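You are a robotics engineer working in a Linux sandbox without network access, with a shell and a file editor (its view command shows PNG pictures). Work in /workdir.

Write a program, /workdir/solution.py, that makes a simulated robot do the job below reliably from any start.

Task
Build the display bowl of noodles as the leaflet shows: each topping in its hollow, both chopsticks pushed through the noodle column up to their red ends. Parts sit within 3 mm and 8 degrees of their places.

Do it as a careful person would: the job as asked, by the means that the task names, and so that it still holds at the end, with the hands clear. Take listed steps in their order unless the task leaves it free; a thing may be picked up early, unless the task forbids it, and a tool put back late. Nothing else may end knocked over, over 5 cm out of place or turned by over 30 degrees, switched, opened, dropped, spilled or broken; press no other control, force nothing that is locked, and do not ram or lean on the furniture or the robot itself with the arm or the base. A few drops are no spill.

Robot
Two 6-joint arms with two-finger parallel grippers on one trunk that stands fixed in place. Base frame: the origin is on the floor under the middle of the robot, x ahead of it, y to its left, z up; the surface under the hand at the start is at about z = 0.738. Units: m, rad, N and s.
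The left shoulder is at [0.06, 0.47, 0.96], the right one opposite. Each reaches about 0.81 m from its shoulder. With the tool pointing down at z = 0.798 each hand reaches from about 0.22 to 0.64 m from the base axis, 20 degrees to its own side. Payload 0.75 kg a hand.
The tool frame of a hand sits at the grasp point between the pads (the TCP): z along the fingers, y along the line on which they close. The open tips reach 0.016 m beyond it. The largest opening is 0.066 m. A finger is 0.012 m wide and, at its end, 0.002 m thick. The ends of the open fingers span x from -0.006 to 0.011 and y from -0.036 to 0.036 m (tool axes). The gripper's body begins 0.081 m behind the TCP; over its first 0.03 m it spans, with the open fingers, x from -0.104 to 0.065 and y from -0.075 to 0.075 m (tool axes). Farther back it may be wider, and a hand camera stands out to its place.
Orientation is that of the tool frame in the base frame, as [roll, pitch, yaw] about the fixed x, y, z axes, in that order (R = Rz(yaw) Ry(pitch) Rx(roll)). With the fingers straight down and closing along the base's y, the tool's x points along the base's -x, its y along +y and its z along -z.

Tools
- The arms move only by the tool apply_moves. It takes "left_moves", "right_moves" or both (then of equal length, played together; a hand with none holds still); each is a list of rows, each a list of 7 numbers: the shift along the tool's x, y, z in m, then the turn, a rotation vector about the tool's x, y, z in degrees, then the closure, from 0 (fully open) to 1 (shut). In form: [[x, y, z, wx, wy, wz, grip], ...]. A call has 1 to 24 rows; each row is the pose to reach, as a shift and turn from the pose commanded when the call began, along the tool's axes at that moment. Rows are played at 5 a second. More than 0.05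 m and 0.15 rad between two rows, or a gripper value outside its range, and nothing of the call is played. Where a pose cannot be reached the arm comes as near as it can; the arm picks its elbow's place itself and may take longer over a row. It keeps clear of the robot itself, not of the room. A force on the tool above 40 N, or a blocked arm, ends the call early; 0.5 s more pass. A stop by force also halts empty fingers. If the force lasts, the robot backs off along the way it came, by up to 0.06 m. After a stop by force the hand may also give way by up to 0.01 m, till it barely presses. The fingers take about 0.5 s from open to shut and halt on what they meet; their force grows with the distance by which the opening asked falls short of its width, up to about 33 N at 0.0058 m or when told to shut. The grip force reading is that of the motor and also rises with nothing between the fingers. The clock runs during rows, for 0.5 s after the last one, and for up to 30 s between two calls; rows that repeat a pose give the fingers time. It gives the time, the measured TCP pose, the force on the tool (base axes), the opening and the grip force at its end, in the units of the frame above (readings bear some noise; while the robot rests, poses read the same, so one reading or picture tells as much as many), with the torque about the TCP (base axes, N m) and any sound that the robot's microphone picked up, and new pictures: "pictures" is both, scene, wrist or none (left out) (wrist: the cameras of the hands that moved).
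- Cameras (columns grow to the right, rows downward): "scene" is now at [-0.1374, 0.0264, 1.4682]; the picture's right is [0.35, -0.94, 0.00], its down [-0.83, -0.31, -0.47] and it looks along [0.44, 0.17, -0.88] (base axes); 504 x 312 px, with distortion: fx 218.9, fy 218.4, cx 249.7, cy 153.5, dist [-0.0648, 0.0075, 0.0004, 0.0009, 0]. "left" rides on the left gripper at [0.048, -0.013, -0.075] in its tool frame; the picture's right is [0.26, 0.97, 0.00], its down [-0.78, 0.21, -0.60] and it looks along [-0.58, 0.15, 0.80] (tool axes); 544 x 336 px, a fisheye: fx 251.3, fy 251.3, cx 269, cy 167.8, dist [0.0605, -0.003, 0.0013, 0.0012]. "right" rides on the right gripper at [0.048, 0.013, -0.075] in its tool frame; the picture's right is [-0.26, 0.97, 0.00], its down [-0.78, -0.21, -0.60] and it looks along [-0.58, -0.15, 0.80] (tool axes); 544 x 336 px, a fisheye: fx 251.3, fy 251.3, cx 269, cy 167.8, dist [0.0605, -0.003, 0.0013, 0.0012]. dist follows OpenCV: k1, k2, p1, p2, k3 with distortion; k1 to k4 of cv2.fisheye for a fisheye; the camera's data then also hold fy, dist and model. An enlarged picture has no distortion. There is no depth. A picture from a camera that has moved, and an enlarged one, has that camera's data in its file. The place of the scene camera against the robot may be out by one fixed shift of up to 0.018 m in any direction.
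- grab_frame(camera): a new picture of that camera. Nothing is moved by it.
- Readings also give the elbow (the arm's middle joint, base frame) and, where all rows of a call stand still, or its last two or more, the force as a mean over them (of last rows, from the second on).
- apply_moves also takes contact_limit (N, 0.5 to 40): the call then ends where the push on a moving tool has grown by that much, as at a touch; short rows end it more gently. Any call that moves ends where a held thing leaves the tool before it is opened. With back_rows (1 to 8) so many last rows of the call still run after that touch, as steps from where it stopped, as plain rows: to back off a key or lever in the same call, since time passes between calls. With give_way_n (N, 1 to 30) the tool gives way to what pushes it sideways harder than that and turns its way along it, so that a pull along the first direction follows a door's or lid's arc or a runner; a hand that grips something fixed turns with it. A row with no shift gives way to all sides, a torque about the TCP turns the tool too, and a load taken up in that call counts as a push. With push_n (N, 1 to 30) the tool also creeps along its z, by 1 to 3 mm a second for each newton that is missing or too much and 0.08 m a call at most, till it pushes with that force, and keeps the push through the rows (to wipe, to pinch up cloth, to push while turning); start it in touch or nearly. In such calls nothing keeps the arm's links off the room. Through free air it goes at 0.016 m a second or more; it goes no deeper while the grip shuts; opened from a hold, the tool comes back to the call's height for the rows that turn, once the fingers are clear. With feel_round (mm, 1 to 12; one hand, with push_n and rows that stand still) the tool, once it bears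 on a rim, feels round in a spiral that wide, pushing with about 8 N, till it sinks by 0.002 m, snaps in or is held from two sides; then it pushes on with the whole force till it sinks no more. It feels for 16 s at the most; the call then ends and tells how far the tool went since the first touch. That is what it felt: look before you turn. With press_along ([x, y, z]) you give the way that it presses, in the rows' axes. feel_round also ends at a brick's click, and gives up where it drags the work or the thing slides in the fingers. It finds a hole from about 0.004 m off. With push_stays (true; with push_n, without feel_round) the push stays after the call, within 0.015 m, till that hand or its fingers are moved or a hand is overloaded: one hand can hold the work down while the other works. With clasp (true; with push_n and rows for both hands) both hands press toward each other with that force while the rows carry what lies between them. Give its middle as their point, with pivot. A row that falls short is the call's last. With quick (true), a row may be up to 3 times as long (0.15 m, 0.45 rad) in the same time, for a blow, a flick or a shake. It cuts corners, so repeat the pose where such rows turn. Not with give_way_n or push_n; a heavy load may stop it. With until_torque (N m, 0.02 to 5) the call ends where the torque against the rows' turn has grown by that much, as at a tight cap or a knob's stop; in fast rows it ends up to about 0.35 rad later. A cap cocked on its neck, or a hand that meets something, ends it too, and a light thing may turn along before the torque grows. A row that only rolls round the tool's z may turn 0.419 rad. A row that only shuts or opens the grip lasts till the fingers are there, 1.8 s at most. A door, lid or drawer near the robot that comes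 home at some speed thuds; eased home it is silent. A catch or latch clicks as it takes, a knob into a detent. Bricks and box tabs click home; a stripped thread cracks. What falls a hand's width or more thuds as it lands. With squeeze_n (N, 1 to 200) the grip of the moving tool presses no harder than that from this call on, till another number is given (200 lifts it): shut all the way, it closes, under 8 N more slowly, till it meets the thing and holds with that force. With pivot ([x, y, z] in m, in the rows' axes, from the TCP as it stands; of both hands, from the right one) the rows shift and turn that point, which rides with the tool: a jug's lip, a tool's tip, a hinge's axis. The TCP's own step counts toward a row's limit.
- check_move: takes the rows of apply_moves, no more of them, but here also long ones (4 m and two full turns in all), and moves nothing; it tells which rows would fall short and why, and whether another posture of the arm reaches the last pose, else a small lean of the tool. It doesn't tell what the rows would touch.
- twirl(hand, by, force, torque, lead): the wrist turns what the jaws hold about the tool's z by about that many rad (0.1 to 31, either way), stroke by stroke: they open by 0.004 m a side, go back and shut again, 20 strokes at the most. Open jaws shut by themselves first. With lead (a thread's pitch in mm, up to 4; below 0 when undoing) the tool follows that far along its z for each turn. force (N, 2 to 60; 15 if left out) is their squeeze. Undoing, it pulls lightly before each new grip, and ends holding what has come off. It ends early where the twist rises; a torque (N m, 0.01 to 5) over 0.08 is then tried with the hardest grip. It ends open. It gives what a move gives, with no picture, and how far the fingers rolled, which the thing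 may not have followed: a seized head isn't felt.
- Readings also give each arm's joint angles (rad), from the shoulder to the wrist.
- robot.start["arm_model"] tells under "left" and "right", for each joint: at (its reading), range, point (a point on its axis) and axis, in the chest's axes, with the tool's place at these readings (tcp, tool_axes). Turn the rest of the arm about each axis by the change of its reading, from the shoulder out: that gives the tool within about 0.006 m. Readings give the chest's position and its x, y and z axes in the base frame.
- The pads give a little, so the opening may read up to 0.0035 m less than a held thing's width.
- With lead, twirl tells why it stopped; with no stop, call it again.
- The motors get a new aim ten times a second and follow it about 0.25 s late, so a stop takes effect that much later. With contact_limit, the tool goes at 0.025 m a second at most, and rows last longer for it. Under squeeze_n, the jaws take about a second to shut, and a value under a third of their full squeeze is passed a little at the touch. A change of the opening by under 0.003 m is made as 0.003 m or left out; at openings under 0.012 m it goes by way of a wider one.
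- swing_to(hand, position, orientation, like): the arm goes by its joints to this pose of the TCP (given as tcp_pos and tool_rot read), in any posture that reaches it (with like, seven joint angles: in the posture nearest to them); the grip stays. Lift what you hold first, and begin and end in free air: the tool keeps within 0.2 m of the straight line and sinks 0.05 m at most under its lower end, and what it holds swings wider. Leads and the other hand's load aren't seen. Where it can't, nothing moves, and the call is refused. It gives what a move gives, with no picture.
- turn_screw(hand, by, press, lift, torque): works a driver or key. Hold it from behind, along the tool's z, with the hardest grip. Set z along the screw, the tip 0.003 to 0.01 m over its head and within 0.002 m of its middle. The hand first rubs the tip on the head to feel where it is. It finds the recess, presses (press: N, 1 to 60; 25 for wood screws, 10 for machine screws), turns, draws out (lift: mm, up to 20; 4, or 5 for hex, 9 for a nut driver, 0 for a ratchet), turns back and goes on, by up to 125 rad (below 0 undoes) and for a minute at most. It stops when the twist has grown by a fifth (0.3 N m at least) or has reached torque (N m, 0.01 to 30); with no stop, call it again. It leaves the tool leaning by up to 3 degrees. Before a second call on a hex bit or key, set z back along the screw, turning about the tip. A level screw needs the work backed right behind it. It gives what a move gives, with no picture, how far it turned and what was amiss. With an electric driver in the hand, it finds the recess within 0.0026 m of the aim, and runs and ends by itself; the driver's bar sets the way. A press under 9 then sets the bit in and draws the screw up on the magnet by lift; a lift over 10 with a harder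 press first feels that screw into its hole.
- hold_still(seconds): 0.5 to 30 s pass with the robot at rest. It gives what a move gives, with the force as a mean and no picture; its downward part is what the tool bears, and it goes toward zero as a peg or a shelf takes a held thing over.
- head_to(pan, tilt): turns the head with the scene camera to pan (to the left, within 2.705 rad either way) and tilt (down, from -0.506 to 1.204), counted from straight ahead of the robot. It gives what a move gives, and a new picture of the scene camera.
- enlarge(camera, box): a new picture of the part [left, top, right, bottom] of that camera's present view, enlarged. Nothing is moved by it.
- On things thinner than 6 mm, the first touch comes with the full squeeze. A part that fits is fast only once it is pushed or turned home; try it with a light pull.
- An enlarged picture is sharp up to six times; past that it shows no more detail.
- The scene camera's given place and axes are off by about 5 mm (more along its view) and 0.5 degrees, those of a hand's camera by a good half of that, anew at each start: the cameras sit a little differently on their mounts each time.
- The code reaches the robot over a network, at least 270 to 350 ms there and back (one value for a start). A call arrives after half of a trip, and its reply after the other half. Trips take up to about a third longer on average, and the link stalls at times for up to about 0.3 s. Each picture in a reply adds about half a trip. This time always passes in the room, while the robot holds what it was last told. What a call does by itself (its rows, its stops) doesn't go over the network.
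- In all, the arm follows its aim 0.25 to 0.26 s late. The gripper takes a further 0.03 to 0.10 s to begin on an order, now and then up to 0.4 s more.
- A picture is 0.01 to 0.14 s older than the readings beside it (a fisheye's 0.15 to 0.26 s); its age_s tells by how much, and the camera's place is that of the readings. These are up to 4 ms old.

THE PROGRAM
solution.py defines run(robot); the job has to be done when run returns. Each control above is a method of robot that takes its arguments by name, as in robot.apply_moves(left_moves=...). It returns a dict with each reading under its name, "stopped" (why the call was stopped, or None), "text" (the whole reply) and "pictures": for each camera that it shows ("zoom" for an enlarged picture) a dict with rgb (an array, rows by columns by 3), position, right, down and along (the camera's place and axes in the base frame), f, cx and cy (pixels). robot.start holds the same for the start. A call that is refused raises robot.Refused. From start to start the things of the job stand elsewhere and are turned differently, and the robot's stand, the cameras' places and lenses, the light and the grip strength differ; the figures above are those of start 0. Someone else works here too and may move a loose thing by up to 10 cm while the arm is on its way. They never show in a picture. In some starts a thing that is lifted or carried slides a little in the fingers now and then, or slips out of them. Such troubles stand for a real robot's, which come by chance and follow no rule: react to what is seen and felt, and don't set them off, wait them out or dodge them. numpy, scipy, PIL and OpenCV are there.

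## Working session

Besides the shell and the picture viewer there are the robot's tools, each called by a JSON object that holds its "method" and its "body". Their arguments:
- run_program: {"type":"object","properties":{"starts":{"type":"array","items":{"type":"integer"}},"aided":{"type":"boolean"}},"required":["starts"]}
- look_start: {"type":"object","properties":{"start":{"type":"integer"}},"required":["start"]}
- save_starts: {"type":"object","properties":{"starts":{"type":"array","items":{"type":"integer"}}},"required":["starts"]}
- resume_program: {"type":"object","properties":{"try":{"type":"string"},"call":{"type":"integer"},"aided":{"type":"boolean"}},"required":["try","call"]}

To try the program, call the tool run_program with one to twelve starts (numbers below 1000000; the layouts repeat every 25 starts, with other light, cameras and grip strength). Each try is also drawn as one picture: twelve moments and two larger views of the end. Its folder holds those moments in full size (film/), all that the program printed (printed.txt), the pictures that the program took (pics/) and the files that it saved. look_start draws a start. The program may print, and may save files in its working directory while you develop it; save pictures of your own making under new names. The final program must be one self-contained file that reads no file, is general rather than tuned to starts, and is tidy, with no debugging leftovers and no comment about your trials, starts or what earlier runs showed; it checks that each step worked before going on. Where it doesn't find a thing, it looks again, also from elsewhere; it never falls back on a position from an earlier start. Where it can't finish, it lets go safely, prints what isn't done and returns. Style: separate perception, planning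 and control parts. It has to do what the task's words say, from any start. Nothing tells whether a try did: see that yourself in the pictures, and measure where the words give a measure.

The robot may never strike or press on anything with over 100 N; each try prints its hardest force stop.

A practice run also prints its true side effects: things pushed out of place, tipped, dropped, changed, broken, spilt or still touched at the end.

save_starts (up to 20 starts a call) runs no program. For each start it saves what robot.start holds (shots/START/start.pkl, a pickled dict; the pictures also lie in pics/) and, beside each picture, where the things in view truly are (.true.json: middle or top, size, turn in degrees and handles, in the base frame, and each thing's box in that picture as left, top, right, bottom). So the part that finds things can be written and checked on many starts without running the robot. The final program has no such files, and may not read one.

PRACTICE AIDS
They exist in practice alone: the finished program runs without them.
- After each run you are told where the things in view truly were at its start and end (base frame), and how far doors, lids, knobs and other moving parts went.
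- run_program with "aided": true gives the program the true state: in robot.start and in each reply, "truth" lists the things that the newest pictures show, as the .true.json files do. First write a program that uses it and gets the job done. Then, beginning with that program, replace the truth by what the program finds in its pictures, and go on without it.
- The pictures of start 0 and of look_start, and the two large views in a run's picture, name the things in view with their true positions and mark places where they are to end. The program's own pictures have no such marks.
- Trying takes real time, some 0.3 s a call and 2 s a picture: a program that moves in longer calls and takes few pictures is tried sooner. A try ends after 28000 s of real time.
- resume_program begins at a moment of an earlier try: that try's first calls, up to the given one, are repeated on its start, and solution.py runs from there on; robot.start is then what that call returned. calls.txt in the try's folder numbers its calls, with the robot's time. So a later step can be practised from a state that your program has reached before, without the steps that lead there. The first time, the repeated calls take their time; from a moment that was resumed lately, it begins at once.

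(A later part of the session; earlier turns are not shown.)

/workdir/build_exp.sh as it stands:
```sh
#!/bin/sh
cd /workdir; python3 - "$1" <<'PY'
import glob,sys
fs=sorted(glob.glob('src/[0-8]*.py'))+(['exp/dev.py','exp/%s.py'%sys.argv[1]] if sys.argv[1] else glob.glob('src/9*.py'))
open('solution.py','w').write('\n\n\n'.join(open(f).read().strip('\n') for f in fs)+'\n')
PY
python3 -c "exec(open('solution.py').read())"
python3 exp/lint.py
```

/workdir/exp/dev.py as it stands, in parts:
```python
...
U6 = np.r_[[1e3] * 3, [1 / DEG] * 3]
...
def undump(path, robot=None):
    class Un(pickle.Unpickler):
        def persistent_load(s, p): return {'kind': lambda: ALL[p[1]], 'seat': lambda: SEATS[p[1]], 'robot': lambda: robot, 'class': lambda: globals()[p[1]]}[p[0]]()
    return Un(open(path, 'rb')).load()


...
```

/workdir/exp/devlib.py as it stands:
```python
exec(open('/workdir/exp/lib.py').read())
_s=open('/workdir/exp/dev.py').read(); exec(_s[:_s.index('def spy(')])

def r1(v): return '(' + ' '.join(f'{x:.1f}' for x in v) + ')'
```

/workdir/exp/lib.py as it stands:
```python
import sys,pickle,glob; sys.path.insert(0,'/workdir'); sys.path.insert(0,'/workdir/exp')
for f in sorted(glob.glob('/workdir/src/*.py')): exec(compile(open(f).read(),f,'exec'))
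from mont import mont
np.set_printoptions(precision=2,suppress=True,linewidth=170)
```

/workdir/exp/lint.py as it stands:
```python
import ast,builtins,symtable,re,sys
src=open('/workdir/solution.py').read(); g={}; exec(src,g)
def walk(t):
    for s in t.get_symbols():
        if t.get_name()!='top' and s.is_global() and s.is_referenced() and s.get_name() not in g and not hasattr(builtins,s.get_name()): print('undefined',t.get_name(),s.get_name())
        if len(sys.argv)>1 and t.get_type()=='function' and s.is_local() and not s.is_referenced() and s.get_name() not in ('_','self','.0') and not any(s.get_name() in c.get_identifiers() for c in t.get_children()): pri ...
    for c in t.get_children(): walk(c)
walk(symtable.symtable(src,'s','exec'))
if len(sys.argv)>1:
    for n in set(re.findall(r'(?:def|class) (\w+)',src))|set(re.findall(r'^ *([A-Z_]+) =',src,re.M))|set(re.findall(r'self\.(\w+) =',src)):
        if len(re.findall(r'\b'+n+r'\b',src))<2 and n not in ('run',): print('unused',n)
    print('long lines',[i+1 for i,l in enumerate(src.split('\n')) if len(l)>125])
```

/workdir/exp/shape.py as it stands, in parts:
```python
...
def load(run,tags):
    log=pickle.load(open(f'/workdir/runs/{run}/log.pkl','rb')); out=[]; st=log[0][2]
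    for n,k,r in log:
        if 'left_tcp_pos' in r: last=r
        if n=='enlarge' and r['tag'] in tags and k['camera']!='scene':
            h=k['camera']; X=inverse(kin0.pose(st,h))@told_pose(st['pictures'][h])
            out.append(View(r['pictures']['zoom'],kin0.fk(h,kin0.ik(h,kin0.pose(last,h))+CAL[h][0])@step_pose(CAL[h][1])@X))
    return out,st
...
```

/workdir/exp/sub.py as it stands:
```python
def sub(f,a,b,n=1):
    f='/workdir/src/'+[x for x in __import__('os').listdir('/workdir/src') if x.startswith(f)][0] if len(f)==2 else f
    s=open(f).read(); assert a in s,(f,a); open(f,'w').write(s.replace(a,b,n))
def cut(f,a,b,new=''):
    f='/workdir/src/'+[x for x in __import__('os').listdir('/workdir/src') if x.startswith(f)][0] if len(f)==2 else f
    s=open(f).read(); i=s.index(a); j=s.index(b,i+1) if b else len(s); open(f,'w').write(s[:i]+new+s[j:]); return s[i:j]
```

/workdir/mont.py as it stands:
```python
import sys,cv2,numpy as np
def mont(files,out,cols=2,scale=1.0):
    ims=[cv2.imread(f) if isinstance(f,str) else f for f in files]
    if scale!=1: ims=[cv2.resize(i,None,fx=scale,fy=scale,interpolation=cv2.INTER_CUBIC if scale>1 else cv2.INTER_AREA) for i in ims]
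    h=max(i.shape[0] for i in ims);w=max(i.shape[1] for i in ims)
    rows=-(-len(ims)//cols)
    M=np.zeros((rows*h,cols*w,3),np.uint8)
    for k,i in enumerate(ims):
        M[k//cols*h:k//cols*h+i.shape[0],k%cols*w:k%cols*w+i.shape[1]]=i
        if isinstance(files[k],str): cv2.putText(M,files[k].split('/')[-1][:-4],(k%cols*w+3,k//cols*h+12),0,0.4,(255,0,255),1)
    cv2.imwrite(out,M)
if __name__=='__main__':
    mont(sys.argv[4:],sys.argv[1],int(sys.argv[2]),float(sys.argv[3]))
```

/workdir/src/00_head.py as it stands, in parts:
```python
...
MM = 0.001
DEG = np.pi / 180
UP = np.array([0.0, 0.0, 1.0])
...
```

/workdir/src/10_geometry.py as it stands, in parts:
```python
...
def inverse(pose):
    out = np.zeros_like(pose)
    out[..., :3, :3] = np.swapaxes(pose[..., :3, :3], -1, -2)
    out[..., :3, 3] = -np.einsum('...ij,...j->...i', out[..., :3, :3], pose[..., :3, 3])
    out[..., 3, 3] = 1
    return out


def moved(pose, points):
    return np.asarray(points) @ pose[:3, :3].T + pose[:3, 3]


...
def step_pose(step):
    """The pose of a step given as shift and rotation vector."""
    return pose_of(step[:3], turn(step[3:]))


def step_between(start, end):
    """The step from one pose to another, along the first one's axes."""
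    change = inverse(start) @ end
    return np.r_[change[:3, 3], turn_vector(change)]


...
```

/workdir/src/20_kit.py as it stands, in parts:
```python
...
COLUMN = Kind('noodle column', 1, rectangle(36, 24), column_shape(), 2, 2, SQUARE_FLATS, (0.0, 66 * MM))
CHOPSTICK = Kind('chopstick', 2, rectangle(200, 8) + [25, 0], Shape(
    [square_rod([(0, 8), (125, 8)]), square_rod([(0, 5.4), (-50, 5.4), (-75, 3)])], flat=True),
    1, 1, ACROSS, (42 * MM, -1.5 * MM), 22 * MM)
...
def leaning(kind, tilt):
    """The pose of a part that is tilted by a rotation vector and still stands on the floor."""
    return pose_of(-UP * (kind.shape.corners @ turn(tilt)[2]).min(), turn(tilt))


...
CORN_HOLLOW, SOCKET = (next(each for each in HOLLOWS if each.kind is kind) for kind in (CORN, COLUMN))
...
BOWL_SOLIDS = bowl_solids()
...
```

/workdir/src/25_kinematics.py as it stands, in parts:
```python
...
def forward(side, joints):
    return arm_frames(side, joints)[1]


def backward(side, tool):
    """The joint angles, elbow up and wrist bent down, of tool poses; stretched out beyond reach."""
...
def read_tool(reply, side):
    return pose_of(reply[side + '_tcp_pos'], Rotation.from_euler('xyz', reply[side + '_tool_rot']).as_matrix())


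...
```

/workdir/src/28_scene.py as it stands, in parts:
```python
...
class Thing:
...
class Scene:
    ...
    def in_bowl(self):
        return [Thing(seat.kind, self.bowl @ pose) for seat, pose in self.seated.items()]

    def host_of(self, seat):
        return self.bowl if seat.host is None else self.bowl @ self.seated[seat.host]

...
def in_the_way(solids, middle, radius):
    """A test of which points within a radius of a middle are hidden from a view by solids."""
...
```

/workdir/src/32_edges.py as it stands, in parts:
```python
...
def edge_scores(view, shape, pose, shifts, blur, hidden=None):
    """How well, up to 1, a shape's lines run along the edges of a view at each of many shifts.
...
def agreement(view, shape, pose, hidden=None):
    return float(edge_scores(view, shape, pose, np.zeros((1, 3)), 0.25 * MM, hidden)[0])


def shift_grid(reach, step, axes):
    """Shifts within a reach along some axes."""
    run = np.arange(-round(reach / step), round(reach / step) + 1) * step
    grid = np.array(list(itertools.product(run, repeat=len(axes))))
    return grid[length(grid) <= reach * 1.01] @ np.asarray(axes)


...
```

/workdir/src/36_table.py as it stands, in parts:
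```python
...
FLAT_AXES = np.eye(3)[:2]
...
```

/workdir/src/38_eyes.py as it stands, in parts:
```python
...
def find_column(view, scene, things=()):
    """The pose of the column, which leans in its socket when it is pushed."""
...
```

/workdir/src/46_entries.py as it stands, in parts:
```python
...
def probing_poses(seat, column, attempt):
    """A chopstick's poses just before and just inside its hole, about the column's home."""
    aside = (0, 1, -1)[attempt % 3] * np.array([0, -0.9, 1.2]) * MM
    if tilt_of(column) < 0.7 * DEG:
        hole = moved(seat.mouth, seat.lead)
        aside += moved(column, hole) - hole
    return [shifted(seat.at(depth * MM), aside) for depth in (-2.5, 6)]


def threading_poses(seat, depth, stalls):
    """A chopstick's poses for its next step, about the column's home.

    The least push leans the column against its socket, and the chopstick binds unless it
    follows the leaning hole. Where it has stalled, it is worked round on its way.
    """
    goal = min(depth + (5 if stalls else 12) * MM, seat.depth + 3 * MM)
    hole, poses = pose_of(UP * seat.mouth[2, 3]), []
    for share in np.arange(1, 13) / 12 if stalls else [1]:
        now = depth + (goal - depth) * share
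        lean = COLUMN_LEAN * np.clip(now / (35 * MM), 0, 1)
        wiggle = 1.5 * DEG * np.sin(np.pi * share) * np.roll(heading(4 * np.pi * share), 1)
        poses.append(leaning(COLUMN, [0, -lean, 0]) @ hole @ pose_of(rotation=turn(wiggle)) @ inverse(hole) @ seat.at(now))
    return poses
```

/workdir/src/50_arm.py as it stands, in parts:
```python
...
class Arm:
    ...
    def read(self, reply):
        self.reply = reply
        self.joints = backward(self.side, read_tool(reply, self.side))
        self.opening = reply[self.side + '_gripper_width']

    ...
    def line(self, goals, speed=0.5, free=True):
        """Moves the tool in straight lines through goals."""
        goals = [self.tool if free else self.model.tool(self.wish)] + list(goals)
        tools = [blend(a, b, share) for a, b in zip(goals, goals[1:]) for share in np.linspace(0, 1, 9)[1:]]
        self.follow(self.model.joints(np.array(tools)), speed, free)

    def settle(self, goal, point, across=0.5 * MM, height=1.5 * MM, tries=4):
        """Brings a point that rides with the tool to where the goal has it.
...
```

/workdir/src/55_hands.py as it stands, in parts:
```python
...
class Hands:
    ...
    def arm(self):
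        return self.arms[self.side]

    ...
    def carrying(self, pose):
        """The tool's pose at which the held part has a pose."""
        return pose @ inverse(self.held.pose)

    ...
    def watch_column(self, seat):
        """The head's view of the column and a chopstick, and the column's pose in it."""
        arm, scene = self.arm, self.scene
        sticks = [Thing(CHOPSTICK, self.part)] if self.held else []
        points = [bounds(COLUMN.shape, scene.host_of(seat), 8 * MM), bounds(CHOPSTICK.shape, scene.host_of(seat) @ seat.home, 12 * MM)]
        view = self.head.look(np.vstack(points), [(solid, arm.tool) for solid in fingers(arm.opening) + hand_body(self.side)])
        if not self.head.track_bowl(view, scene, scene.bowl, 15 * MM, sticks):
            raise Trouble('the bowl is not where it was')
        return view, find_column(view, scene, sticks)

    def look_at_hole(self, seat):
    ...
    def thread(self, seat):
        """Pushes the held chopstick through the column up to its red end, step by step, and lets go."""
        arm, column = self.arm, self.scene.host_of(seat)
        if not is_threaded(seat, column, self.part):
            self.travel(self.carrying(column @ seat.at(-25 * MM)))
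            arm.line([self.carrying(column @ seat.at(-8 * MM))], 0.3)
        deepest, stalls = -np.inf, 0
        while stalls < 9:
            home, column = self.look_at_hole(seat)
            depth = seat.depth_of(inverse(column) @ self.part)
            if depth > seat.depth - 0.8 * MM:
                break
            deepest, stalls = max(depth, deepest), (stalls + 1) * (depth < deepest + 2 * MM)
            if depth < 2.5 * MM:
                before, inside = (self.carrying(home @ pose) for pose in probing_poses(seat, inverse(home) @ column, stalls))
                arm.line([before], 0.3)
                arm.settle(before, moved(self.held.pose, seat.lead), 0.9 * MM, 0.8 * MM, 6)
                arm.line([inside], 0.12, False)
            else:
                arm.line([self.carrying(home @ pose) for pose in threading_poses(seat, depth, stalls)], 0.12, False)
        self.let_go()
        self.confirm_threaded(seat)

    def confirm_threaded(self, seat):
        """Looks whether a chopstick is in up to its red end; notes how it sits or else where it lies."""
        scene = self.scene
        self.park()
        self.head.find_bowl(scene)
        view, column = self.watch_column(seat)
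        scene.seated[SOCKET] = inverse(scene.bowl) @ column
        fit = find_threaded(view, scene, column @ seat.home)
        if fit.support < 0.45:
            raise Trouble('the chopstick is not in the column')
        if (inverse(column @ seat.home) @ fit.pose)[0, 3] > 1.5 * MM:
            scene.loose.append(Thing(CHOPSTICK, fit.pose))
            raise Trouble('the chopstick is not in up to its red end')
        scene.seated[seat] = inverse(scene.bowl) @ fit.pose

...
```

```bash
cd /workdir && cat runs/021_start17/trace.txt | cut -c1-150 | head -60; python3 mont.py /tmp/m.png 3 1.2 runs/021_start17/v*held1.jpg
```

```text
[429] MOVE chopstick right (565.9 -208.7) [16] t=0
[432]   standing chopstick 0.85 (-0.7 -0.5 -3.6 0.3 -0.0 0.1)
[437]   picked chopstick w 6.8 cost 4.1 pitch -30 16
[440]   bowl (116, '(-2.1 0.3 0.6 0.2 0.2 0.6)')
[441]   column (347.1 26.4) (-0.4 0.5 0.1 -0.2 0.1 0.3) [-7.5, -6.1, 1.1]
[441]   held 0.78 (4.0 0.0 2.1 -0.1 0.2 -0.2) sd (0.3 0.1 0.2 0.4 0.3 0.3)
[441]   HOLE depth -15.5 off (-0.8 -0.2) angles (0.1 0.0 -2.3) lag (1.3 0.6 -1.2 0.2 -0.1 0.0)
[450]   bowl (151, '(-1.5 -0.6 0.5 0.1 0.2 -0.1)')
[451]   column (347.5 26.4) (0.3 0.4 1.2 -0.1 -3.6 -0.3) [-10.4, -8.1, -0.5]
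[451]   held 0.83 (0.0 0.1 -0.5 -0.1 -0.3 -0.1) sd (0.3 0.1 0.3 0.5 0.3 0.3)
[451]   HOLE depth -0.2 off (4.5 1.6) angles (0.3 3.5 0.1) lag (0.4 3.3 4.2 0.3 0.2 0.0)
[457]   bowl (154, '(-1.2 -0.4 0.4 0.1 0.1 -0.1)')
[458]   column (347.5 26.4) (0.9 0.3 1.1 -1.1 -2.5 0.2) [-9.5, -6.3, -0.4]
[458]   held 0.82 (0.0 -0.0 0.0 -0.1 0.0 0.0) sd (0.3 0.1 0.3 0.5 0.3 0.3)
[458]   HOLE depth 3.1 off (1.4 0.7) angles (1.2 2.8 -0.7) lag (-0.4 3.6 1.8 0.3 0.2 -0.5)
[460]   bowl (166, '(-1.4 -0.5 0.3 0.1 0.1 -0.1)')
[461]   column (347.5 26.4) (0.6 0.3 1.2 -0.0 -3.5 0.1) [-8.0, -7.0, 0.6]
[461]   held 0.80 (0.1 -0.0 -0.2 -0.1 -0.1 0.0) sd (0.3 0.2 0.3 0.5 0.3 0.3)
[461]   HOLE depth 12.8 off (1.1 0.4) angles (-0.2 1.6 -0.2) lag (-0.4 1.3 1.4 -0.1 -0.0 -0.1)
[463]   bowl (167, '(-0.9 -0.6 0.1 0.2 0.1 -0.0)')
[464]   column (347.4 26.5) (0.7 0.3 1.5 -0.7 -4.1 0.1) [-9.9, -9.8, -1.4]
[464]   held 0.80 (0.0 -0.1 -0.0 0.0 -0.2 0.1) sd (0.3 0.2 0.3 0.5 0.3 0.3)
[464]   HOLE depth 21.4 off (0.7 0.2) angles (0.7 1.0 -0.4) lag (2.4 1.9 0.8 0.0 -0.1 -0.3)
[466]   bowl (164, '(-1.2 -0.2 0.0 0.2 0.1 -0.2)')
[467]   column (347.5 26.5) (1.0 -0.3 1.8 -1.7 -4.3 0.1) [-10.6, -10.6, -2.2]
[467]   held 0.83 (-0.0 0.0 -0.6 -0.1 -0.7 -0.0) sd (0.3 0.2 0.3 0.5 0.4 0.3)
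[467]   HOLE depth 30.8 off (0.7 -0.9) angles (1.6 -0.1 -0.6) lag (2.5 3.1 0.7 0.1 0.1 -0.5)
[469]   bowl (153, '(-1.3 -0.5 0.2 0.1 0.1 -0.1)')
[470]   column (347.5 26.5) (0.7 0.3 1.7 -1.8 -4.1 -0.0) [-10.3, -10.9, -1.6]
[470]   held 0.76 (-0.0 0.0 -0.3 -0.1 -0.5 -0.0) sd (0.3 0.2 0.3 0.4 0.2 0.3)
[470]   HOLE depth 42.6 off (0.3 -0.6) angles (1.8 -0.3 -0.5) lag (0.6 3.3 0.5 -0.0 0.0 -0.3)
[472]   bowl (148, '(-0.8 -0.6 -0.0 0.1 0.1 -0.0)')
[473]   column (347.5 26.5) (1.0 -0.3 2.0 -2.5 -4.4 0.1) [-9.2, -12.4, -1.9]
[473]   held 0.73 (0.1 0.0 -0.3 0.0 -0.3 -0.0) sd (0.5 0.1 0.3 0.4 0.2 0.3)
[473]   HOLE depth 53.5 off (0.4 -0.7) angles (2.4 -0.0 -0.9) lag (1.8 4.0 0.3 -0.2 -0.2 -0.6)
[475]   bowl (147, '(-0.9 -0.4 0.2 0.1 0.1 -0.1)')
[476]   column (347.5 26.5) (0.5 -0.7 1.9 -3.1 -4.1 -0.1) [-10.7, -12.0, -2.7]
[476]   held 0.34 (-8.4 -0.9 0.6 0.2 2.6 -0.1) sd (1.6 0.2 0.6 0.5 0.4 0.3)
Trouble: the chopstick does not show in the fingers
Traceback (most recent call last):
  File "solution.py", line 2723, in experiment
    job.persist(job.fill, job.next_seat(step))
    ~~~~~~~~~~~^^^^^^^^^^^^^^^^^^^^^^^^^^^^^^^
  File "solution.py", line 2507, in persist
    self.take_stock()
    ~~~~~~~~~~~~~~~^^
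  File "solution.py", line 2719, in stop
    def stop(job): raise SystemError('stop at first trouble')
                   ^^^^^^^^^^^^^^^^^^^^^^^^^^^^^^^^^^^^^^^^^^
SystemError: stop at first trouble
```

View /tmp/m.png

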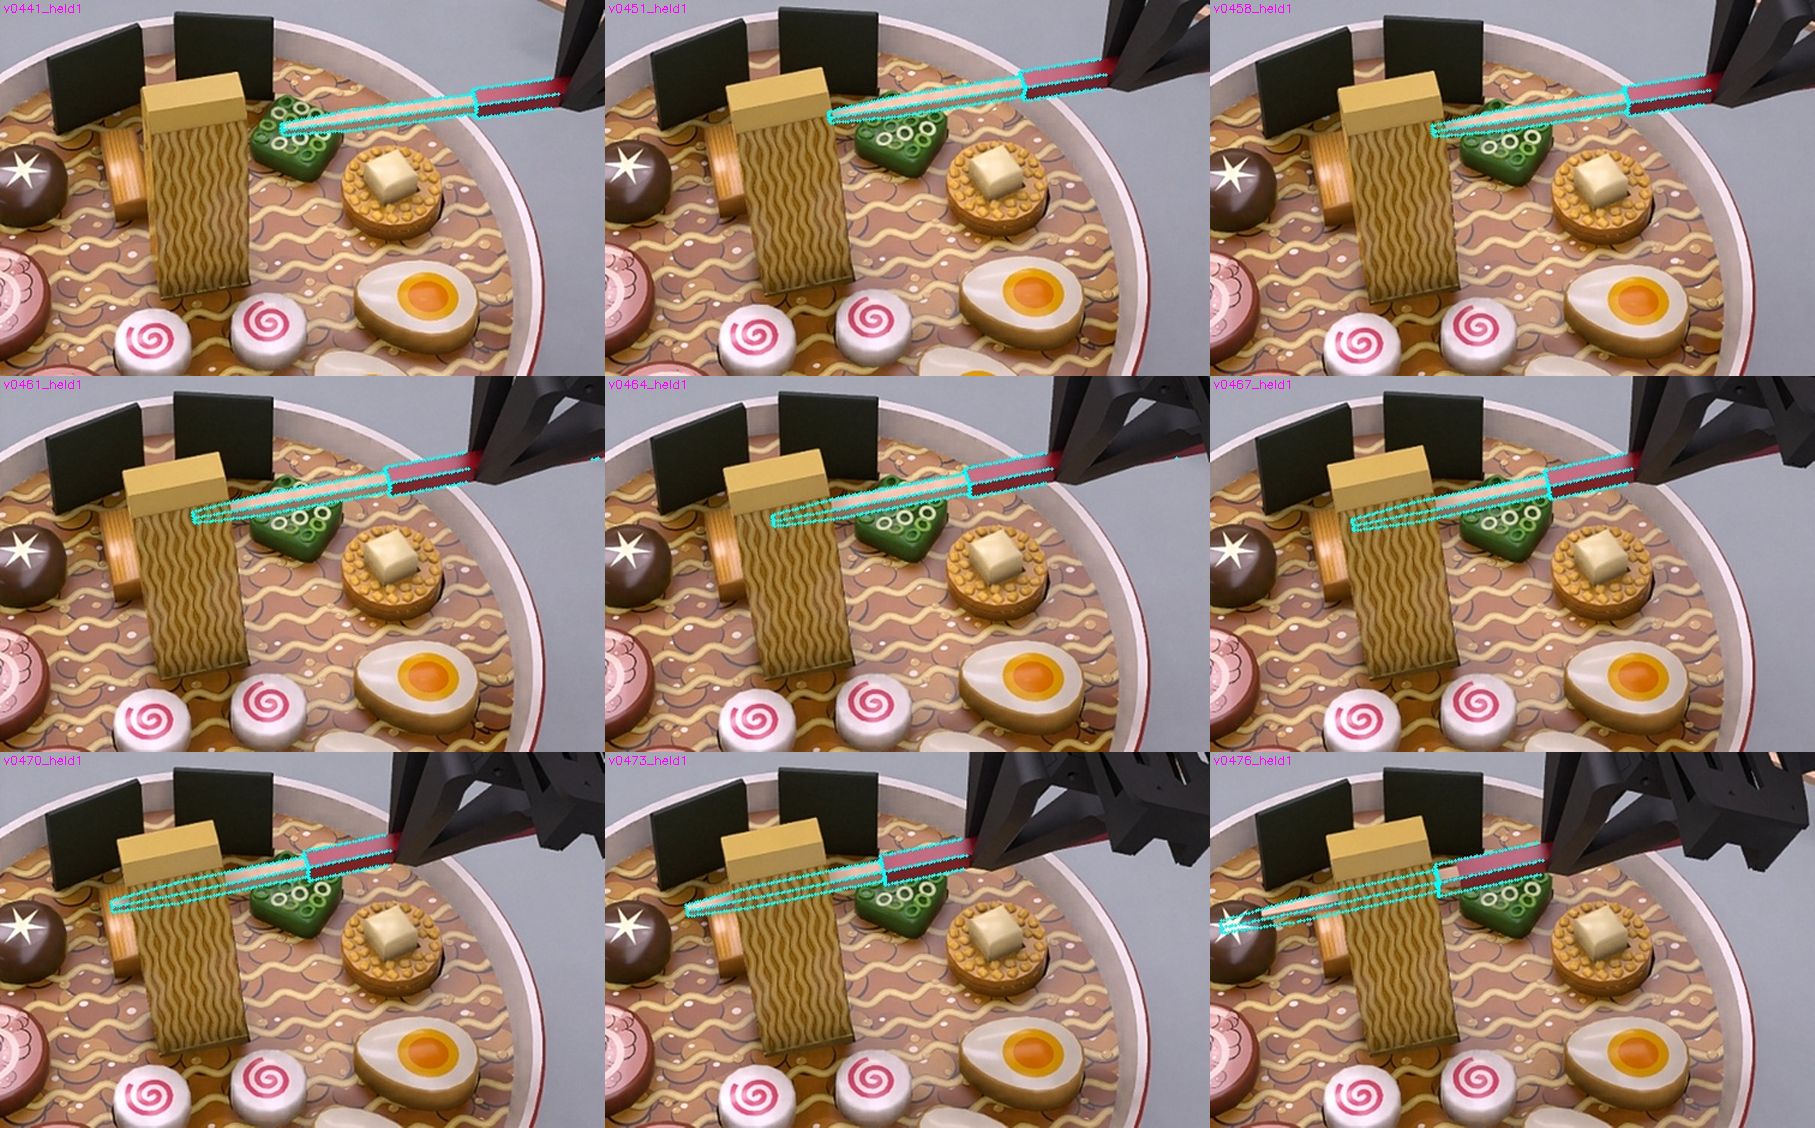

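```bash
cd /workdir && cat > exp/t_c4.py <<'E'
exec(open('/workdir/exp/devlib.py').read())
import sys
run,snapf,lo,hi=sys.argv[1],sys.argv[2],int(sys.argv[3]),int(sys.argv[4])
n,job,more=undump(snapf); side='right'; arm=job.hands.arms[side]
L=pickle.load(open(f'/workdir/runs/{run}/log.pkl','rb'))
aim=forward(side,arm.aim); q0=arm.joints; a0=arm.aim
for n,name,k,r in L:
    if name!='apply_moves' or 'right_moves' not in k: continue
    row=np.array(k['right_moves'][-1]); aim=aim@step_pose(np.r_[row[:3],row[3:6]*DEG]); a=backward(side,aim); q=backward(side,read_tool(r,side))
    if lo<=n<=hi: print(n,len(k['right_moves']),'daim',r1((a-a0)*1e3),'dq',r1((q-q0)*1e3),'q-a',r1((q-a)*1e3))
    q0,a0=q,a
E
python3 exp/t_c4.py 021_start17 runs/019_start17/snap429.pkl 438 476
```

```text
438 10 daim (298.7 -391.8 135.3 -115.2 394.8 -170.0) dq (296.6 -361.3 124.7 -109.0 388.3 -171.1) q-a (1.7 34.4 -9.0 -11.1 1.2 13.3)
439 4 daim (36.5 39.5 -38.7 -16.1 -18.8 47.5) dq (33.7 14.3 -20.6 -9.6 -14.7 33.6) q-a (-1.1 9.2 9.0 -4.6 5.3 -0.6)
442 4 daim (20.7 35.6 -60.7 -12.9 34.4 5.3) dq (22.5 32.3 -60.8 -15.5 30.8 8.8) q-a (0.7 6.0 8.9 -7.2 1.8 2.9)
443 1 daim (-6.0 2.9 0.1 10.5 -10.8 -10.3) dq (0.1 3.5 -4.7 1.9 -0.7 -1.3) q-a (6.8 6.5 4.1 -15.8 11.9 11.9)
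444 1 daim (-0.9 0.1 17.1 0.9 -2.2 -1.2) dq (-2.4 -0.3 12.5 10.2 -12.0 -12.0) q-a (5.4 6.1 -0.6 -6.5 2.1 1.1)
445 1 daim (-0.3 -0.1 -20.6 -15.3 15.3 16.5) dq (-0.5 1.2 -10.4 -15.0 14.6 21.5) q-a (5.2 7.3 9.7 -6.2 1.4 6.1)
446 1 daim (-0.1 0.2 -0.4 15.3 -8.7 -19.5) dq (-0.3 -0.3 -0.8 9.3 -0.9 -15.5) q-a (4.9 6.8 9.3 -12.3 9.2 10.1)
447 1 daim (7.8 0.0 16.6 -11.2 -4.4 12.3) dq (-1.7 0.8 6.3 -1.3 -6.8 3.2) q-a (-4.5 7.5 -1.0 -2.4 6.9 1.1)
448 1 daim (2.6 -20.4 -16.4 -1.7 9.7 1.1) dq (4.9 -1.1 1.5 -2.4 -2.2 1.1) q-a (-2.2 26.8 16.9 -3.1 -5.0 1.0)
449 5 daim (16.6 29.2 -20.7 -3.6 -7.8 20.8) dq (11.8 10.2 -35.5 -4.9 10.5 21.4) q-a (-7.0 7.8 2.1 -4.3 13.3 1.6)
452 4 daim (-25.0 -39.5 38.2 19.2 1.4 -39.6) dq (-16.0 -16.0 38.5 18.6 -11.1 -42.0) q-a (1.9 31.3 2.4 -5.0 0.8 -0.8)
453 1 daim (7.3 27.2 0.2 -12.7 10.4 15.8) dq (3.7 -1.2 1.3 -14.2 9.5 18.8) q-a (-1.8 3.0 3.5 -6.4 -0.1 2.2)
454 1 daim (0.4 -0.6 0.3 9.8 -15.9 -9.0) dq (2.0 1.0 -1.6 1.8 -7.8 -4.2) q-a (-0.2 4.6 1.7 -14.4 7.9 7.0)
455 1 daim (0.4 0.2 -0.3 -13.3 -1.3 15.1) dq (-0.9 0.0 0.8 -2.3 -2.5 4.6) q-a (-1.5 4.4 2.8 -3.4 6.8 -3.6)
456 5 daim (14.3 12.0 -31.6 13.2 0.1 10.8) dq (12.3 14.1 -25.4 6.9 -2.4 15.6) q-a (-3.5 6.6 8.9 -9.8 4.4 1.2)
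459 6 daim (36.1 12.5 -48.1 -63.2 23.2 78.3) dq (38.3 13.0 -48.9 -59.4 24.4 80.9) q-a (-1.2 7.1 8.1 -6.0 5.5 3.9)
462 6 daim (30.3 14.7 -38.0 -32.2 7.6 54.5) dq (25.6 10.8 -29.9 -32.1 3.0 49.1) q-a (-6.0 3.2 16.2 -5.8 0.9 -1.5)
465 5 daim (24.6 14.7 -34.5 -27.6 9.2 44.4) dq (22.6 16.0 -34.0 -23.0 5.9 41.9) q-a (-8.0 4.4 16.7 -1.2 -2.4 -4.0)
468 5 daim (16.0 13.3 -18.6 13.1 -15.3 14.4) dq (19.1 19.2 -27.5 2.7 -2.7 17.3) q-a (-4.8 10.3 7.9 -11.6 10.1 -1.1)
471 6 daim (18.4 19.0 -26.7 4.7 -3.2 14.6) dq (16.8 19.7 -28.9 0.5 0.9 22.1) q-a (-6.4 11.0 5.7 -15.7 14.2 6.5)
474 5 daim (16.8 18.4 -27.5 -1.3 1.9 17.9) dq (17.4 21.6 -32.1 -0.1 1.3 19.7) q-a (-5.9 14.2 1.1 -14.4 13.6 8.3)
```

```bash
cd /workdir && cat > /tmp/e.py <<'E'
exec(open('/workdir/exp/sub.py').read())
sub('55', "        return view, find_column(view, scene, sticks)\n", "        scene.seated[SOCKET] = inverse(scene.bowl) @ find_column(view, scene, sticks)\n        return view, scene.host_of(seat)\n")
sub('55', "        scene.seated[SOCKET] = inverse(scene.bowl) @ column\n", "")
cut('55', "            if depth < 2.5 * MM:", "            else:\n                arm.line([self.carrying(home @ pose) for pose in threading", '''            if depth < 1.5 * MM:
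                for pose, slack in zip(probing_poses(seat, inverse(home) @ column, stalls), (2 * MM, 1 * MM)):
                    arm.line([self.carrying(home @ pose)], 0.2)
                    arm.settle(self.carrying(home @ pose), moved(self.held.pose, seat.lead), 1.2 * slack, slack)
''')
sub('46', "np.array([0, -0.9, 1.2]) * MM", "np.array([0, -0.9, 1.2]) * MM + UP * 0.5 * MM")
sub('46', "in (-2.5, 6)]", "in (-3, 4.5)]")
sub('46', "seat.depth + 3 * MM)", "seat.depth + (3 + stalls) * MM)")
E
python3 /tmp/e.py; ./build_exp.sh x6
```

```text
(no output)
```

{"method": "resume_program", "body": {"try": "019_start17", "call": 429}}

```text
start 17: the program ran to its end; ended at 1089 s after 85 calls; force stops 0; side effects: none; picture: runs/022_start17/film.png
truly, at the start (base frame, m): red display bowl middle [0.442, 0.088, 0.782], turned -90.0 degrees; plastic pork slice middle [0.325, 0.387, 0.747], turned 66.0 degrees; plastic pork slice middle [0.483, 0.469, 0.747], turned 115.0 degrees; plastic pork slice middle [0.263, 0.477, 0.747], turned -5.0 degrees; plastic egg half middle [0.411, 0.349, 0.748], turned -14.0 degrees; plastic egg half middle [0.667, 0.33, 0.748], turned 52.0 degrees; plastic fish cake middle [0.402, 0.412, 0.747], turned 129.0 degrees; plastic fish cake middle [0.33, 0.526, 0.747], turned 133.0 degrees; plastic mushroom middle [0.57, 0.512, 0.75], turned 150.0 degrees; plastic sweetcorn heap middle [0.369, -0.292, 0.747], turned -7.0 degrees; plastic butter cube middle [0.578, -0.081, 0.747], turned 113.0 degrees; plastic spring onion heap middle [0.356, -0.119, 0.747], turned 179.0 degrees; plastic bamboo shoot middle [0.449, -0.094, 0.748], turned 129.0 degrees; plastic bamboo shoot middle [0.252, 0.076, 0.748],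 turned -32.0 degrees; plastic seaweed sheet middle [0.529, 0.309, 0.777], turned -86.0 degrees; plastic seaweed sheet middle [0.523, 0.388, 0.777], turned -86.0 degrees
truly, at the end (base frame, m): red display bowl middle [0.352, 0.013, 0.782], turned -78.0 degrees; plastic pork slice middle [0.266, 0.004, 0.813], turned 45.0 degrees; plastic pork slice middle [0.34, 0.099, 0.813], turned 3.0 degrees; plastic pork slice middle [0.284, 0.066, 0.813], turned -65.0 degrees; plastic egg half middle [0.34, -0.072, 0.814], turned 81.0 degrees; plastic egg half middle [0.294, -0.05, 0.814], turned 47.0 degrees; plastic fish cake middle [0.328, -0.013, 0.813], turned 86.0 degrees; plastic fish cake middle [0.32, 0.032, 0.813], turned 131.0 degrees; plastic mushroom middle [0.398, 0.089, 0.816], turned 85.0 degrees; plastic sweetcorn heap middle [0.396, -0.064, 0.813], turned 119.0 degrees; plastic butter cube middle [0.396, -0.063, 0.824], turned 119.0 degrees; plastic spring onion heap middle [0.424, -0.025, 0.813], turned -29.0 degrees; plastic bamboo shoot middle [0.405, 0.047, 0.814], turned 12.0 degrees; plastic bamboo shoot middle [0.411, 0.017, 0.814], turned 13.0 degrees; plastic seaweed sheet middle [0.453, 0.007, 0.825], turned 86.0 degrees; plastic seaweed sheet middle [0.44, 0.06, 0.825], turned 118.0 degrees
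 calls 514 t 1086.0 real 631
```

```bash
cd /workdir && grep -v "  bowl" runs/022_start17/trace.txt | cut -c1-110 | sed 's/ sd (.*//' ; ls runs/022_start17/film
```

```text
[429] MOVE chopstick right (565.9 -208.7) [16] t=0
[432]   standing chopstick 0.86 (3.2 -0.6 -1.1 0.4 0.0 -0.0)
[437]   picked chopstick w 6.8 cost 4.1 pitch -30 16
[441]   column (347.1 26.4) (-0.4 0.5 0.1 -0.2 0.1 0.3) [-8.1, -7.0, 0.8]
[441]   held 0.80 (-0.2 0.0 0.9 -0.3 0.4 -0.2)
[441]   HOLE depth -11.6 off (1.0 -0.3) angles (-0.1 0.2 -2.5) lag (1.2 1.6 -0.2 0.1 -0.1 -0.1)
[447]   column (347.5 26.4) (0.6 0.4 1.1 -4.8 0.6 0.4) [-9.1, -8.0, 0.7]
[447]   held 0.82 (0.1 0.3 -0.6 -0.3 -0.3 -0.2)
[447]   HOLE depth 6.3 off (-7.4 -1.3) angles (4.7 -0.8 -0.6) lag (-0.0 0.4 0.4 0.2 0.0 0.1)
[450]   column (347.1 26.3) (0.3 0.4 1.2 -0.2 -3.6 -0.2) [-9.9, -8.5, -0.7]
[450]   held 0.82 (-0.2 -0.2 0.6 -0.0 0.3 0.1)
[450]   HOLE depth 14.4 off (0.4 1.6) angles (-0.1 2.2 -0.1) lag (1.9 1.1 0.6 -0.3 0.4 -0.4)
[453]   column (347.3 26.3) (0.5 -0.7 0.8 -0.6 -1.8 0.6) [-9.0, -8.9, -1.7]
[453]   held 0.82 (0.3 0.1 -0.4 -0.1 -0.2 -0.0)
[453]   HOLE depth 27.5 off (0.7 -0.6) angles (0.3 -1.3 -1.0) lag (1.1 0.5 -0.4 -0.2 -0.0 -0.3)
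[456]   column (347.5 26.4) (0.3 1.0 2.0 -4.7 -3.7 -0.3) [-9.8, -9.2, -1.1]
[456]   held 0.75 (-0.1 0.1 -0.4 -0.1 -0.2 -0.0)
[456]   HOLE depth 39.4 off (-8.6 -1.7) angles (4.1 -0.2 -0.1) lag (1.0 0.4 -0.3 -0.6 0.2 -0.2)
[459]   column (347.1 26.3) (0.9 -0.3 1.5 -0.7 -4.1 0.2) [-8.9, -9.6, -0.3]
[459]   held 0.79 (0.0 -0.2 0.6 0.0 0.2 0.1)
[459]   HOLE depth 49.4 off (0.2 0.2) angles (0.0 0.2 -0.4) lag (3.1 1.3 -0.4 -0.7 -0.0 -0.3)
[462]   column (347.2 26.4) (0.0 -0.6 1.0 -0.6 -2.6 0.0) [-9.0, -10.1, 0.7]
[462]   held 0.81 (-0.0 0.1 -0.2 0.0 -0.1 -0.1)
[462]   HOLE depth 62.6 off (-0.4 -0.2) angles (0.1 -1.4 -0.1) lag (1.2 -0.1 -0.4 -0.5 0.2 0.0)
[465]   column (347.3 26.4) (0.6 0.3 1.4 -0.1 -3.8 0.0) [-9.0, -10.4, -1.6]
[465]   held 0.84 (-0.5 0.0 -0.0 -0.1 0.0 0.0)
[465]   HOLE depth 75.4 off (-0.3 0.1) angles (-0.4 -0.1 -0.2) lag (0.7 0.2 0.1 -0.3 0.1 -0.2)
[465]   let go (10.2 7.8 84.4) [-9.0, -10.4, -1.6]
[472]   head bowl [347.45  26.54] -78.0
[473]   column (347.2 26.4) (0.0 0.9 -0.0 0.4 -0.1 0.3) [8.1, -2.4, 3.9]
[473]   threaded 0.79 (-1.3 -0.7 -0.6 0.1 -0.4 -1.6)
[473] MOVE chopstick right (522.8 -183.4) [17] t=978.6
[476]   standing chopstick 0.85 (2.9 -0.8 -0.1 0.3 -0.0 -0.1)
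[480]   picked chopstick w 6.8 cost 4.1 pitch -30 17
[484]   column (347.9 26.5) (-0.4 0.0 -0.0 0.4 0.1 0.2) [-9.2, -7.4, 1.9]
[484]   held 0.84 (-0.8 0.3 -0.2 -0.4 -0.0 -0.4)
[484]   HOLE depth -9.6 off (2.3 -1.9) angles (-0.7 -0.3 -0.5) lag (0.4 -0.4 -1.5 -0.2 0.1 -0.1)
[488]   column (347.8 26.5) (0.0 0.9 0.2 0.8 -0.4 0.3) [-9.5, -7.4, -0.4]
[488]   held 0.84 (-0.1 0.1 -0.1 -0.3 0.0 -0.1)
[488]   HOLE depth 3.1 off (-0.4 -0.3) angles (-1.1 0.3 -0.2) lag (1.1 -0.1 -0.3 -0.1 -0.1 0.1)
[491]   column (347.8 26.5) (0.1 0.9 0.2 0.9 -0.3 0.2) [-9.0, -7.6, 0.6]
[491]   held 0.84 (0.1 0.0 -0.1 -0.0 -0.1 -0.0)
[491]   HOLE depth 17.6 off (-0.3 -1.6) angles (-1.3 -1.7 -0.1) lag (0.6 -1.2 -1.7 -0.4 -0.0 0.2)
[494]   column (347.8 26.5) (0.6 0.3 1.2 0.4 -3.9 0.1) [-10.1, -9.2, -1.0]
[494]   held 0.84 (-0.0 0.0 -0.0 -0.1 -0.0 -0.0)
[494]   HOLE depth 27.3 off (0.4 -1.1) angles (-0.5 0.5 0.1) lag (2.0 0.2 -1.2 0.0 -0.0 0.1)
[497]   column (347.8 26.6) (0.6 0.3 1.2 0.4 -4.0 0.1) [-9.2, -9.8, -2.2]
[497]   held 0.83 (-0.1 -0.0 0.0 -0.0 0.0 0.1)
[497]   HOLE depth 37.5 off (0.7 -1.1) angles (-0.4 0.0 0.0) lag (2.5 0.6 -1.2 -0.0 -0.0 0.1)
[500]   column (347.8 26.6) (0.9 -0.3 1.2 0.3 -4.0 0.3) [-10.2, -10.2, -1.2]
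[500]   held 0.83 (0.1 -0.1 0.0 -0.0 0.0 0.0)
[500]   HOLE depth 49.1 off (0.1 -0.9) angles (-0.5 0.1 -0.1) lag (1.1 -0.7 -0.8 -0.2 0.2 0.1)
[503]   column (347.8 26.6) (1.0 -0.2 2.2 -4.6 -4.1 0.3) [-9.9, -11.0, -1.8]
[503]   held 0.79 (0.0 0.0 0.1 0.0 -0.0 -0.0)
[503]   HOLE depth 60.2 off (-9.3 -2.1) angles (4.4 0.1 -0.4) lag (2.0 -0.3 -1.1 -0.2 -0.0 0.0)
[506]   column (347.1 26.4) (1.2 -0.2 1.7 -4.5 -2.7 0.4) [-7.8, -9.6, 1.2]
[506]   held 0.78 (0.1 -0.1 0.8 0.3 0.2 0.0)
[506]   HOLE depth 74.8 off (-10.6 -1.2) angles (4.6 -1.3 -0.5) lag (1.3 -1.4 -1.2 -0.1 -0.1 0.2)
[506]   let go (12.9 5.9 99.1) [-7.8, -9.6, 1.2]
[513]   head bowl [347.45  26.56] -78.0
[514]   column (347.2 26.4) (-0.5 0.0 0.1 -0.2 0.1 0.2) [8.2, -2.9, 3.4]
[514]   threaded 0.82 (-1.4 -0.5 -0.5 0.1 -0.8 -2.3)
00_872s.png
01_924s.png
02_924s.png
03_975s.png
04_975s.png
05_979s.png
06_979s.png
07_1032s.png
08_1032s.png
09_1086s.png
10_1086s.png
11_1089s.png
```

View /workdir/runs/022_start17/film.png

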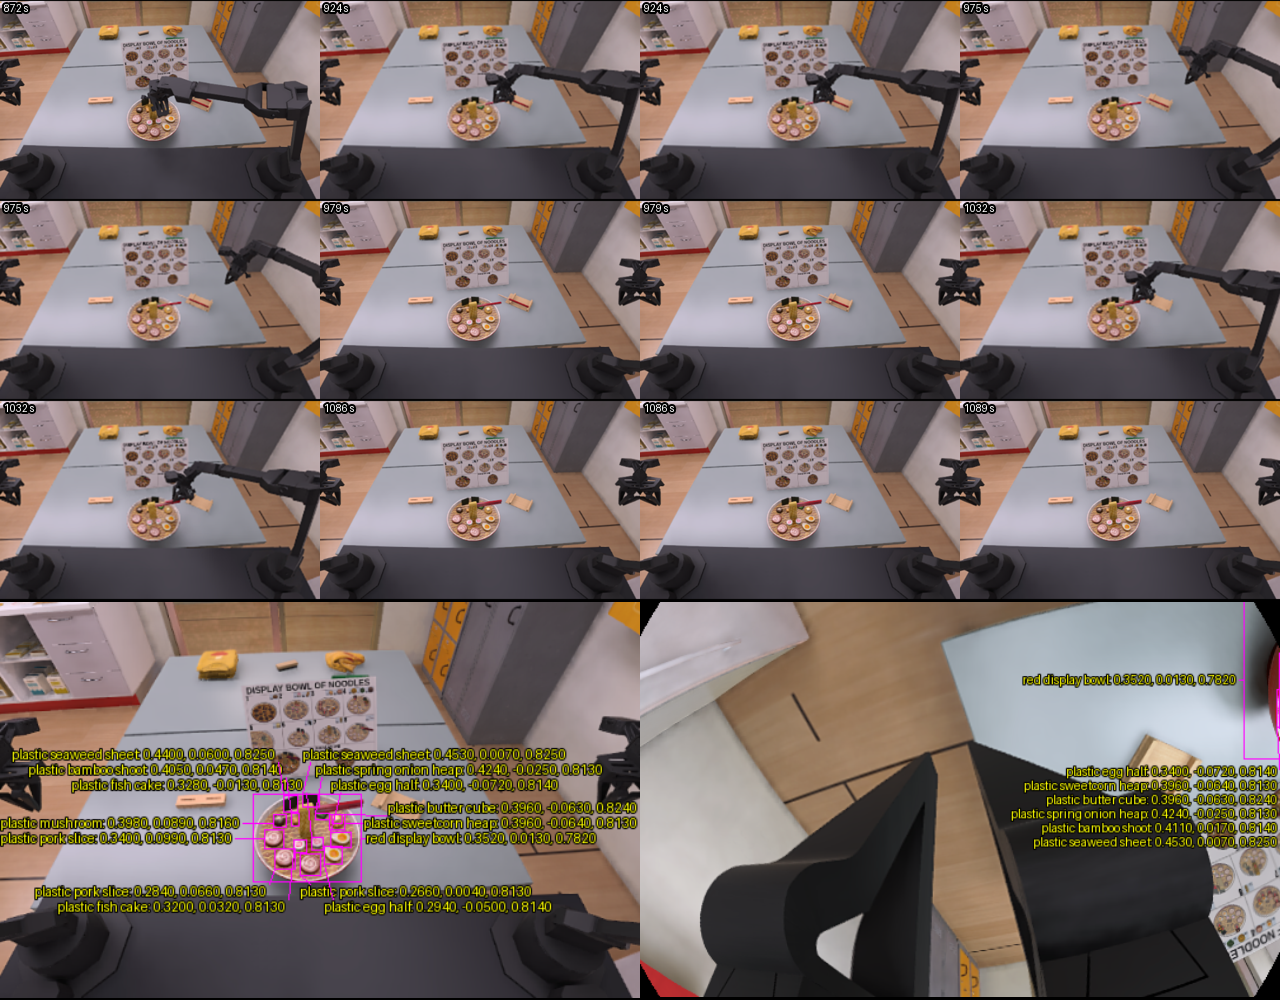

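```bash
cd /workdir
cat > exp/t_c5.py <<'E'
exec(open('/workdir/exp/devlib.py').read())
import glob,time
ims=[]
for f in sorted(glob.glob('/workdir/runs/022_start17/d*_column.pkl')):
    view, scene, part = undump(f)
    sticks=[Thing(CHOPSTICK, part)] if part is not None else []
    home = scene.bowl @ SOCKET.home
    others = [t for t in scene.in_bowl() + sticks if t.kind is not COLUMN]
    solids = [(BOWL_SOLIDS[0], scene.bowl)] + [e for t in others for e in t.solids]
    hid = in_the_way(solids, home[:3, 3], COLUMN.height)
    t=time.time(); p=find_column(view,scene,sticks); s=step_between(home,p)*U6; t=time.time()-t
    row=[edge_scores(view,COLUMN.shape,home@leaning(COLUMN,[a*DEG,s[4]*DEG,0]),shift_grid(1*MM,.5*MM,FLAT_AXES),.6*MM,hid).max() for a in np.arange(-5,1.1,.5)]
    print(f[-16:-11],r1(s),f'{agreement(view,COLUMN.shape,p,hid):.2f} {t:.1f}s',' '.join(f'{x:.2f}'[1:] for x in row))
E
python3 exp/t_c5.py;  python3 mont.py /tmp/m.png 2 2 runs/022_start17/v0447_column.jpg runs/022_start17/v0514_threaded.jpg
```

```text
d0441 (-0.4 0.5 0.1 -0.2 0.1 0.3) 0.68 3.5s .69 .68 .56 .46 .46 .46 .52 .66 .71 .71 .63 .56 .38
d0447 (0.6 0.4 1.1 -4.8 0.6 0.4) 0.71 3.1s .71 .70 .67 .49 .45 .45 .45 .56 .68 .67 .65 .59 .49
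d0450 (0.3 0.4 1.2 -0.2 -3.6 -0.2) 0.68 3.0s .67 .67 .56 .45 .45 .44 .46 .60 .71 .70 .67 .62 .50
d0453 (0.5 -0.7 0.8 -0.6 -1.8 0.6) 0.65 3.0s .66 .65 .55 .42 .43 .43 .47 .61 .68 .68 .63 .59 .47
d0456 (0.3 1.0 2.0 -4.7 -3.7 -0.3) 0.68 3.0s .65 .66 .58 .42 .42 .42 .42 .54 .68 .68 .66 .58 .51
d0459 (0.9 -0.3 1.5 -0.7 -4.1 0.2) 0.67 3.1s .65 .59 .43 .43 .42 .43 .46 .60 .72 .66 .58 .50 .35
d0462 (0.0 -0.6 1.0 -0.6 -2.6 0.0) 0.65 3.0s .64 .64 .54 .40 .42 .43 .44 .58 .67 .68 .62 .59 .49
d0465 (0.6 0.3 1.4 -0.1 -3.8 0.0) 0.68 3.0s .68 .65 .57 .43 .44 .43 .44 .57 .70 .72 .65 .59 .50
d0473 (0.0 0.9 -0.0 0.4 -0.1 0.3) 0.65 3.0s .64 .65 .62 .49 .43 .43 .42 .46 .62 .66 .68 .62 .55
d0484 (-0.4 0.0 -0.0 0.4 0.1 0.2) 0.67 3.1s .65 .67 .66 .58 .46 .44 .44 .43 .52 .70 .72 .70 .63
d0488 (0.0 0.9 0.2 0.8 -0.4 0.3) 0.66 3.0s .63 .66 .63 .53 .41 .42 .43 .42 .55 .69 .70 .69 .63
d0491 (0.1 0.9 0.2 0.9 -0.3 0.2) 0.66 3.0s .63 .66 .65 .58 .44 .43 .44 .41 .51 .68 .71 .73 .65
d0494 (0.6 0.3 1.2 0.4 -3.9 0.1) 0.66 2.9s .63 .66 .64 .59 .43 .41 .42 .42 .52 .69 .71 .67 .59
d0497 (0.6 0.3 1.2 0.4 -4.0 0.1) 0.64 2.9s .62 .65 .64 .56 .40 .40 .41 .39 .50 .64 .68 .62 .57
d0500 (0.9 -0.3 1.2 0.3 -4.0 0.3) 0.66 3.3s .61 .65 .65 .59 .42 .40 .41 .41 .43 .60 .71 .66 .57
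d0503 (1.0 -0.2 2.2 -4.6 -4.1 0.3) 0.67 3.6s .65 .67 .64 .58 .41 .40 .41 .40 .46 .62 .69 .63 .57
d0506 (1.2 -0.2 1.7 -4.5 -2.7 0.4) 0.65 3.6s .59 .64 .62 .55 .40 .39 .39 .38 .40 .56 .67 .64 .58
d0514 (-0.5 0.0 0.1 -0.2 0.1 0.2) 0.65 3.7s .63 .63 .52 .41 .42 .42 .40 .53 .66 .67 .64 .57 .35
```

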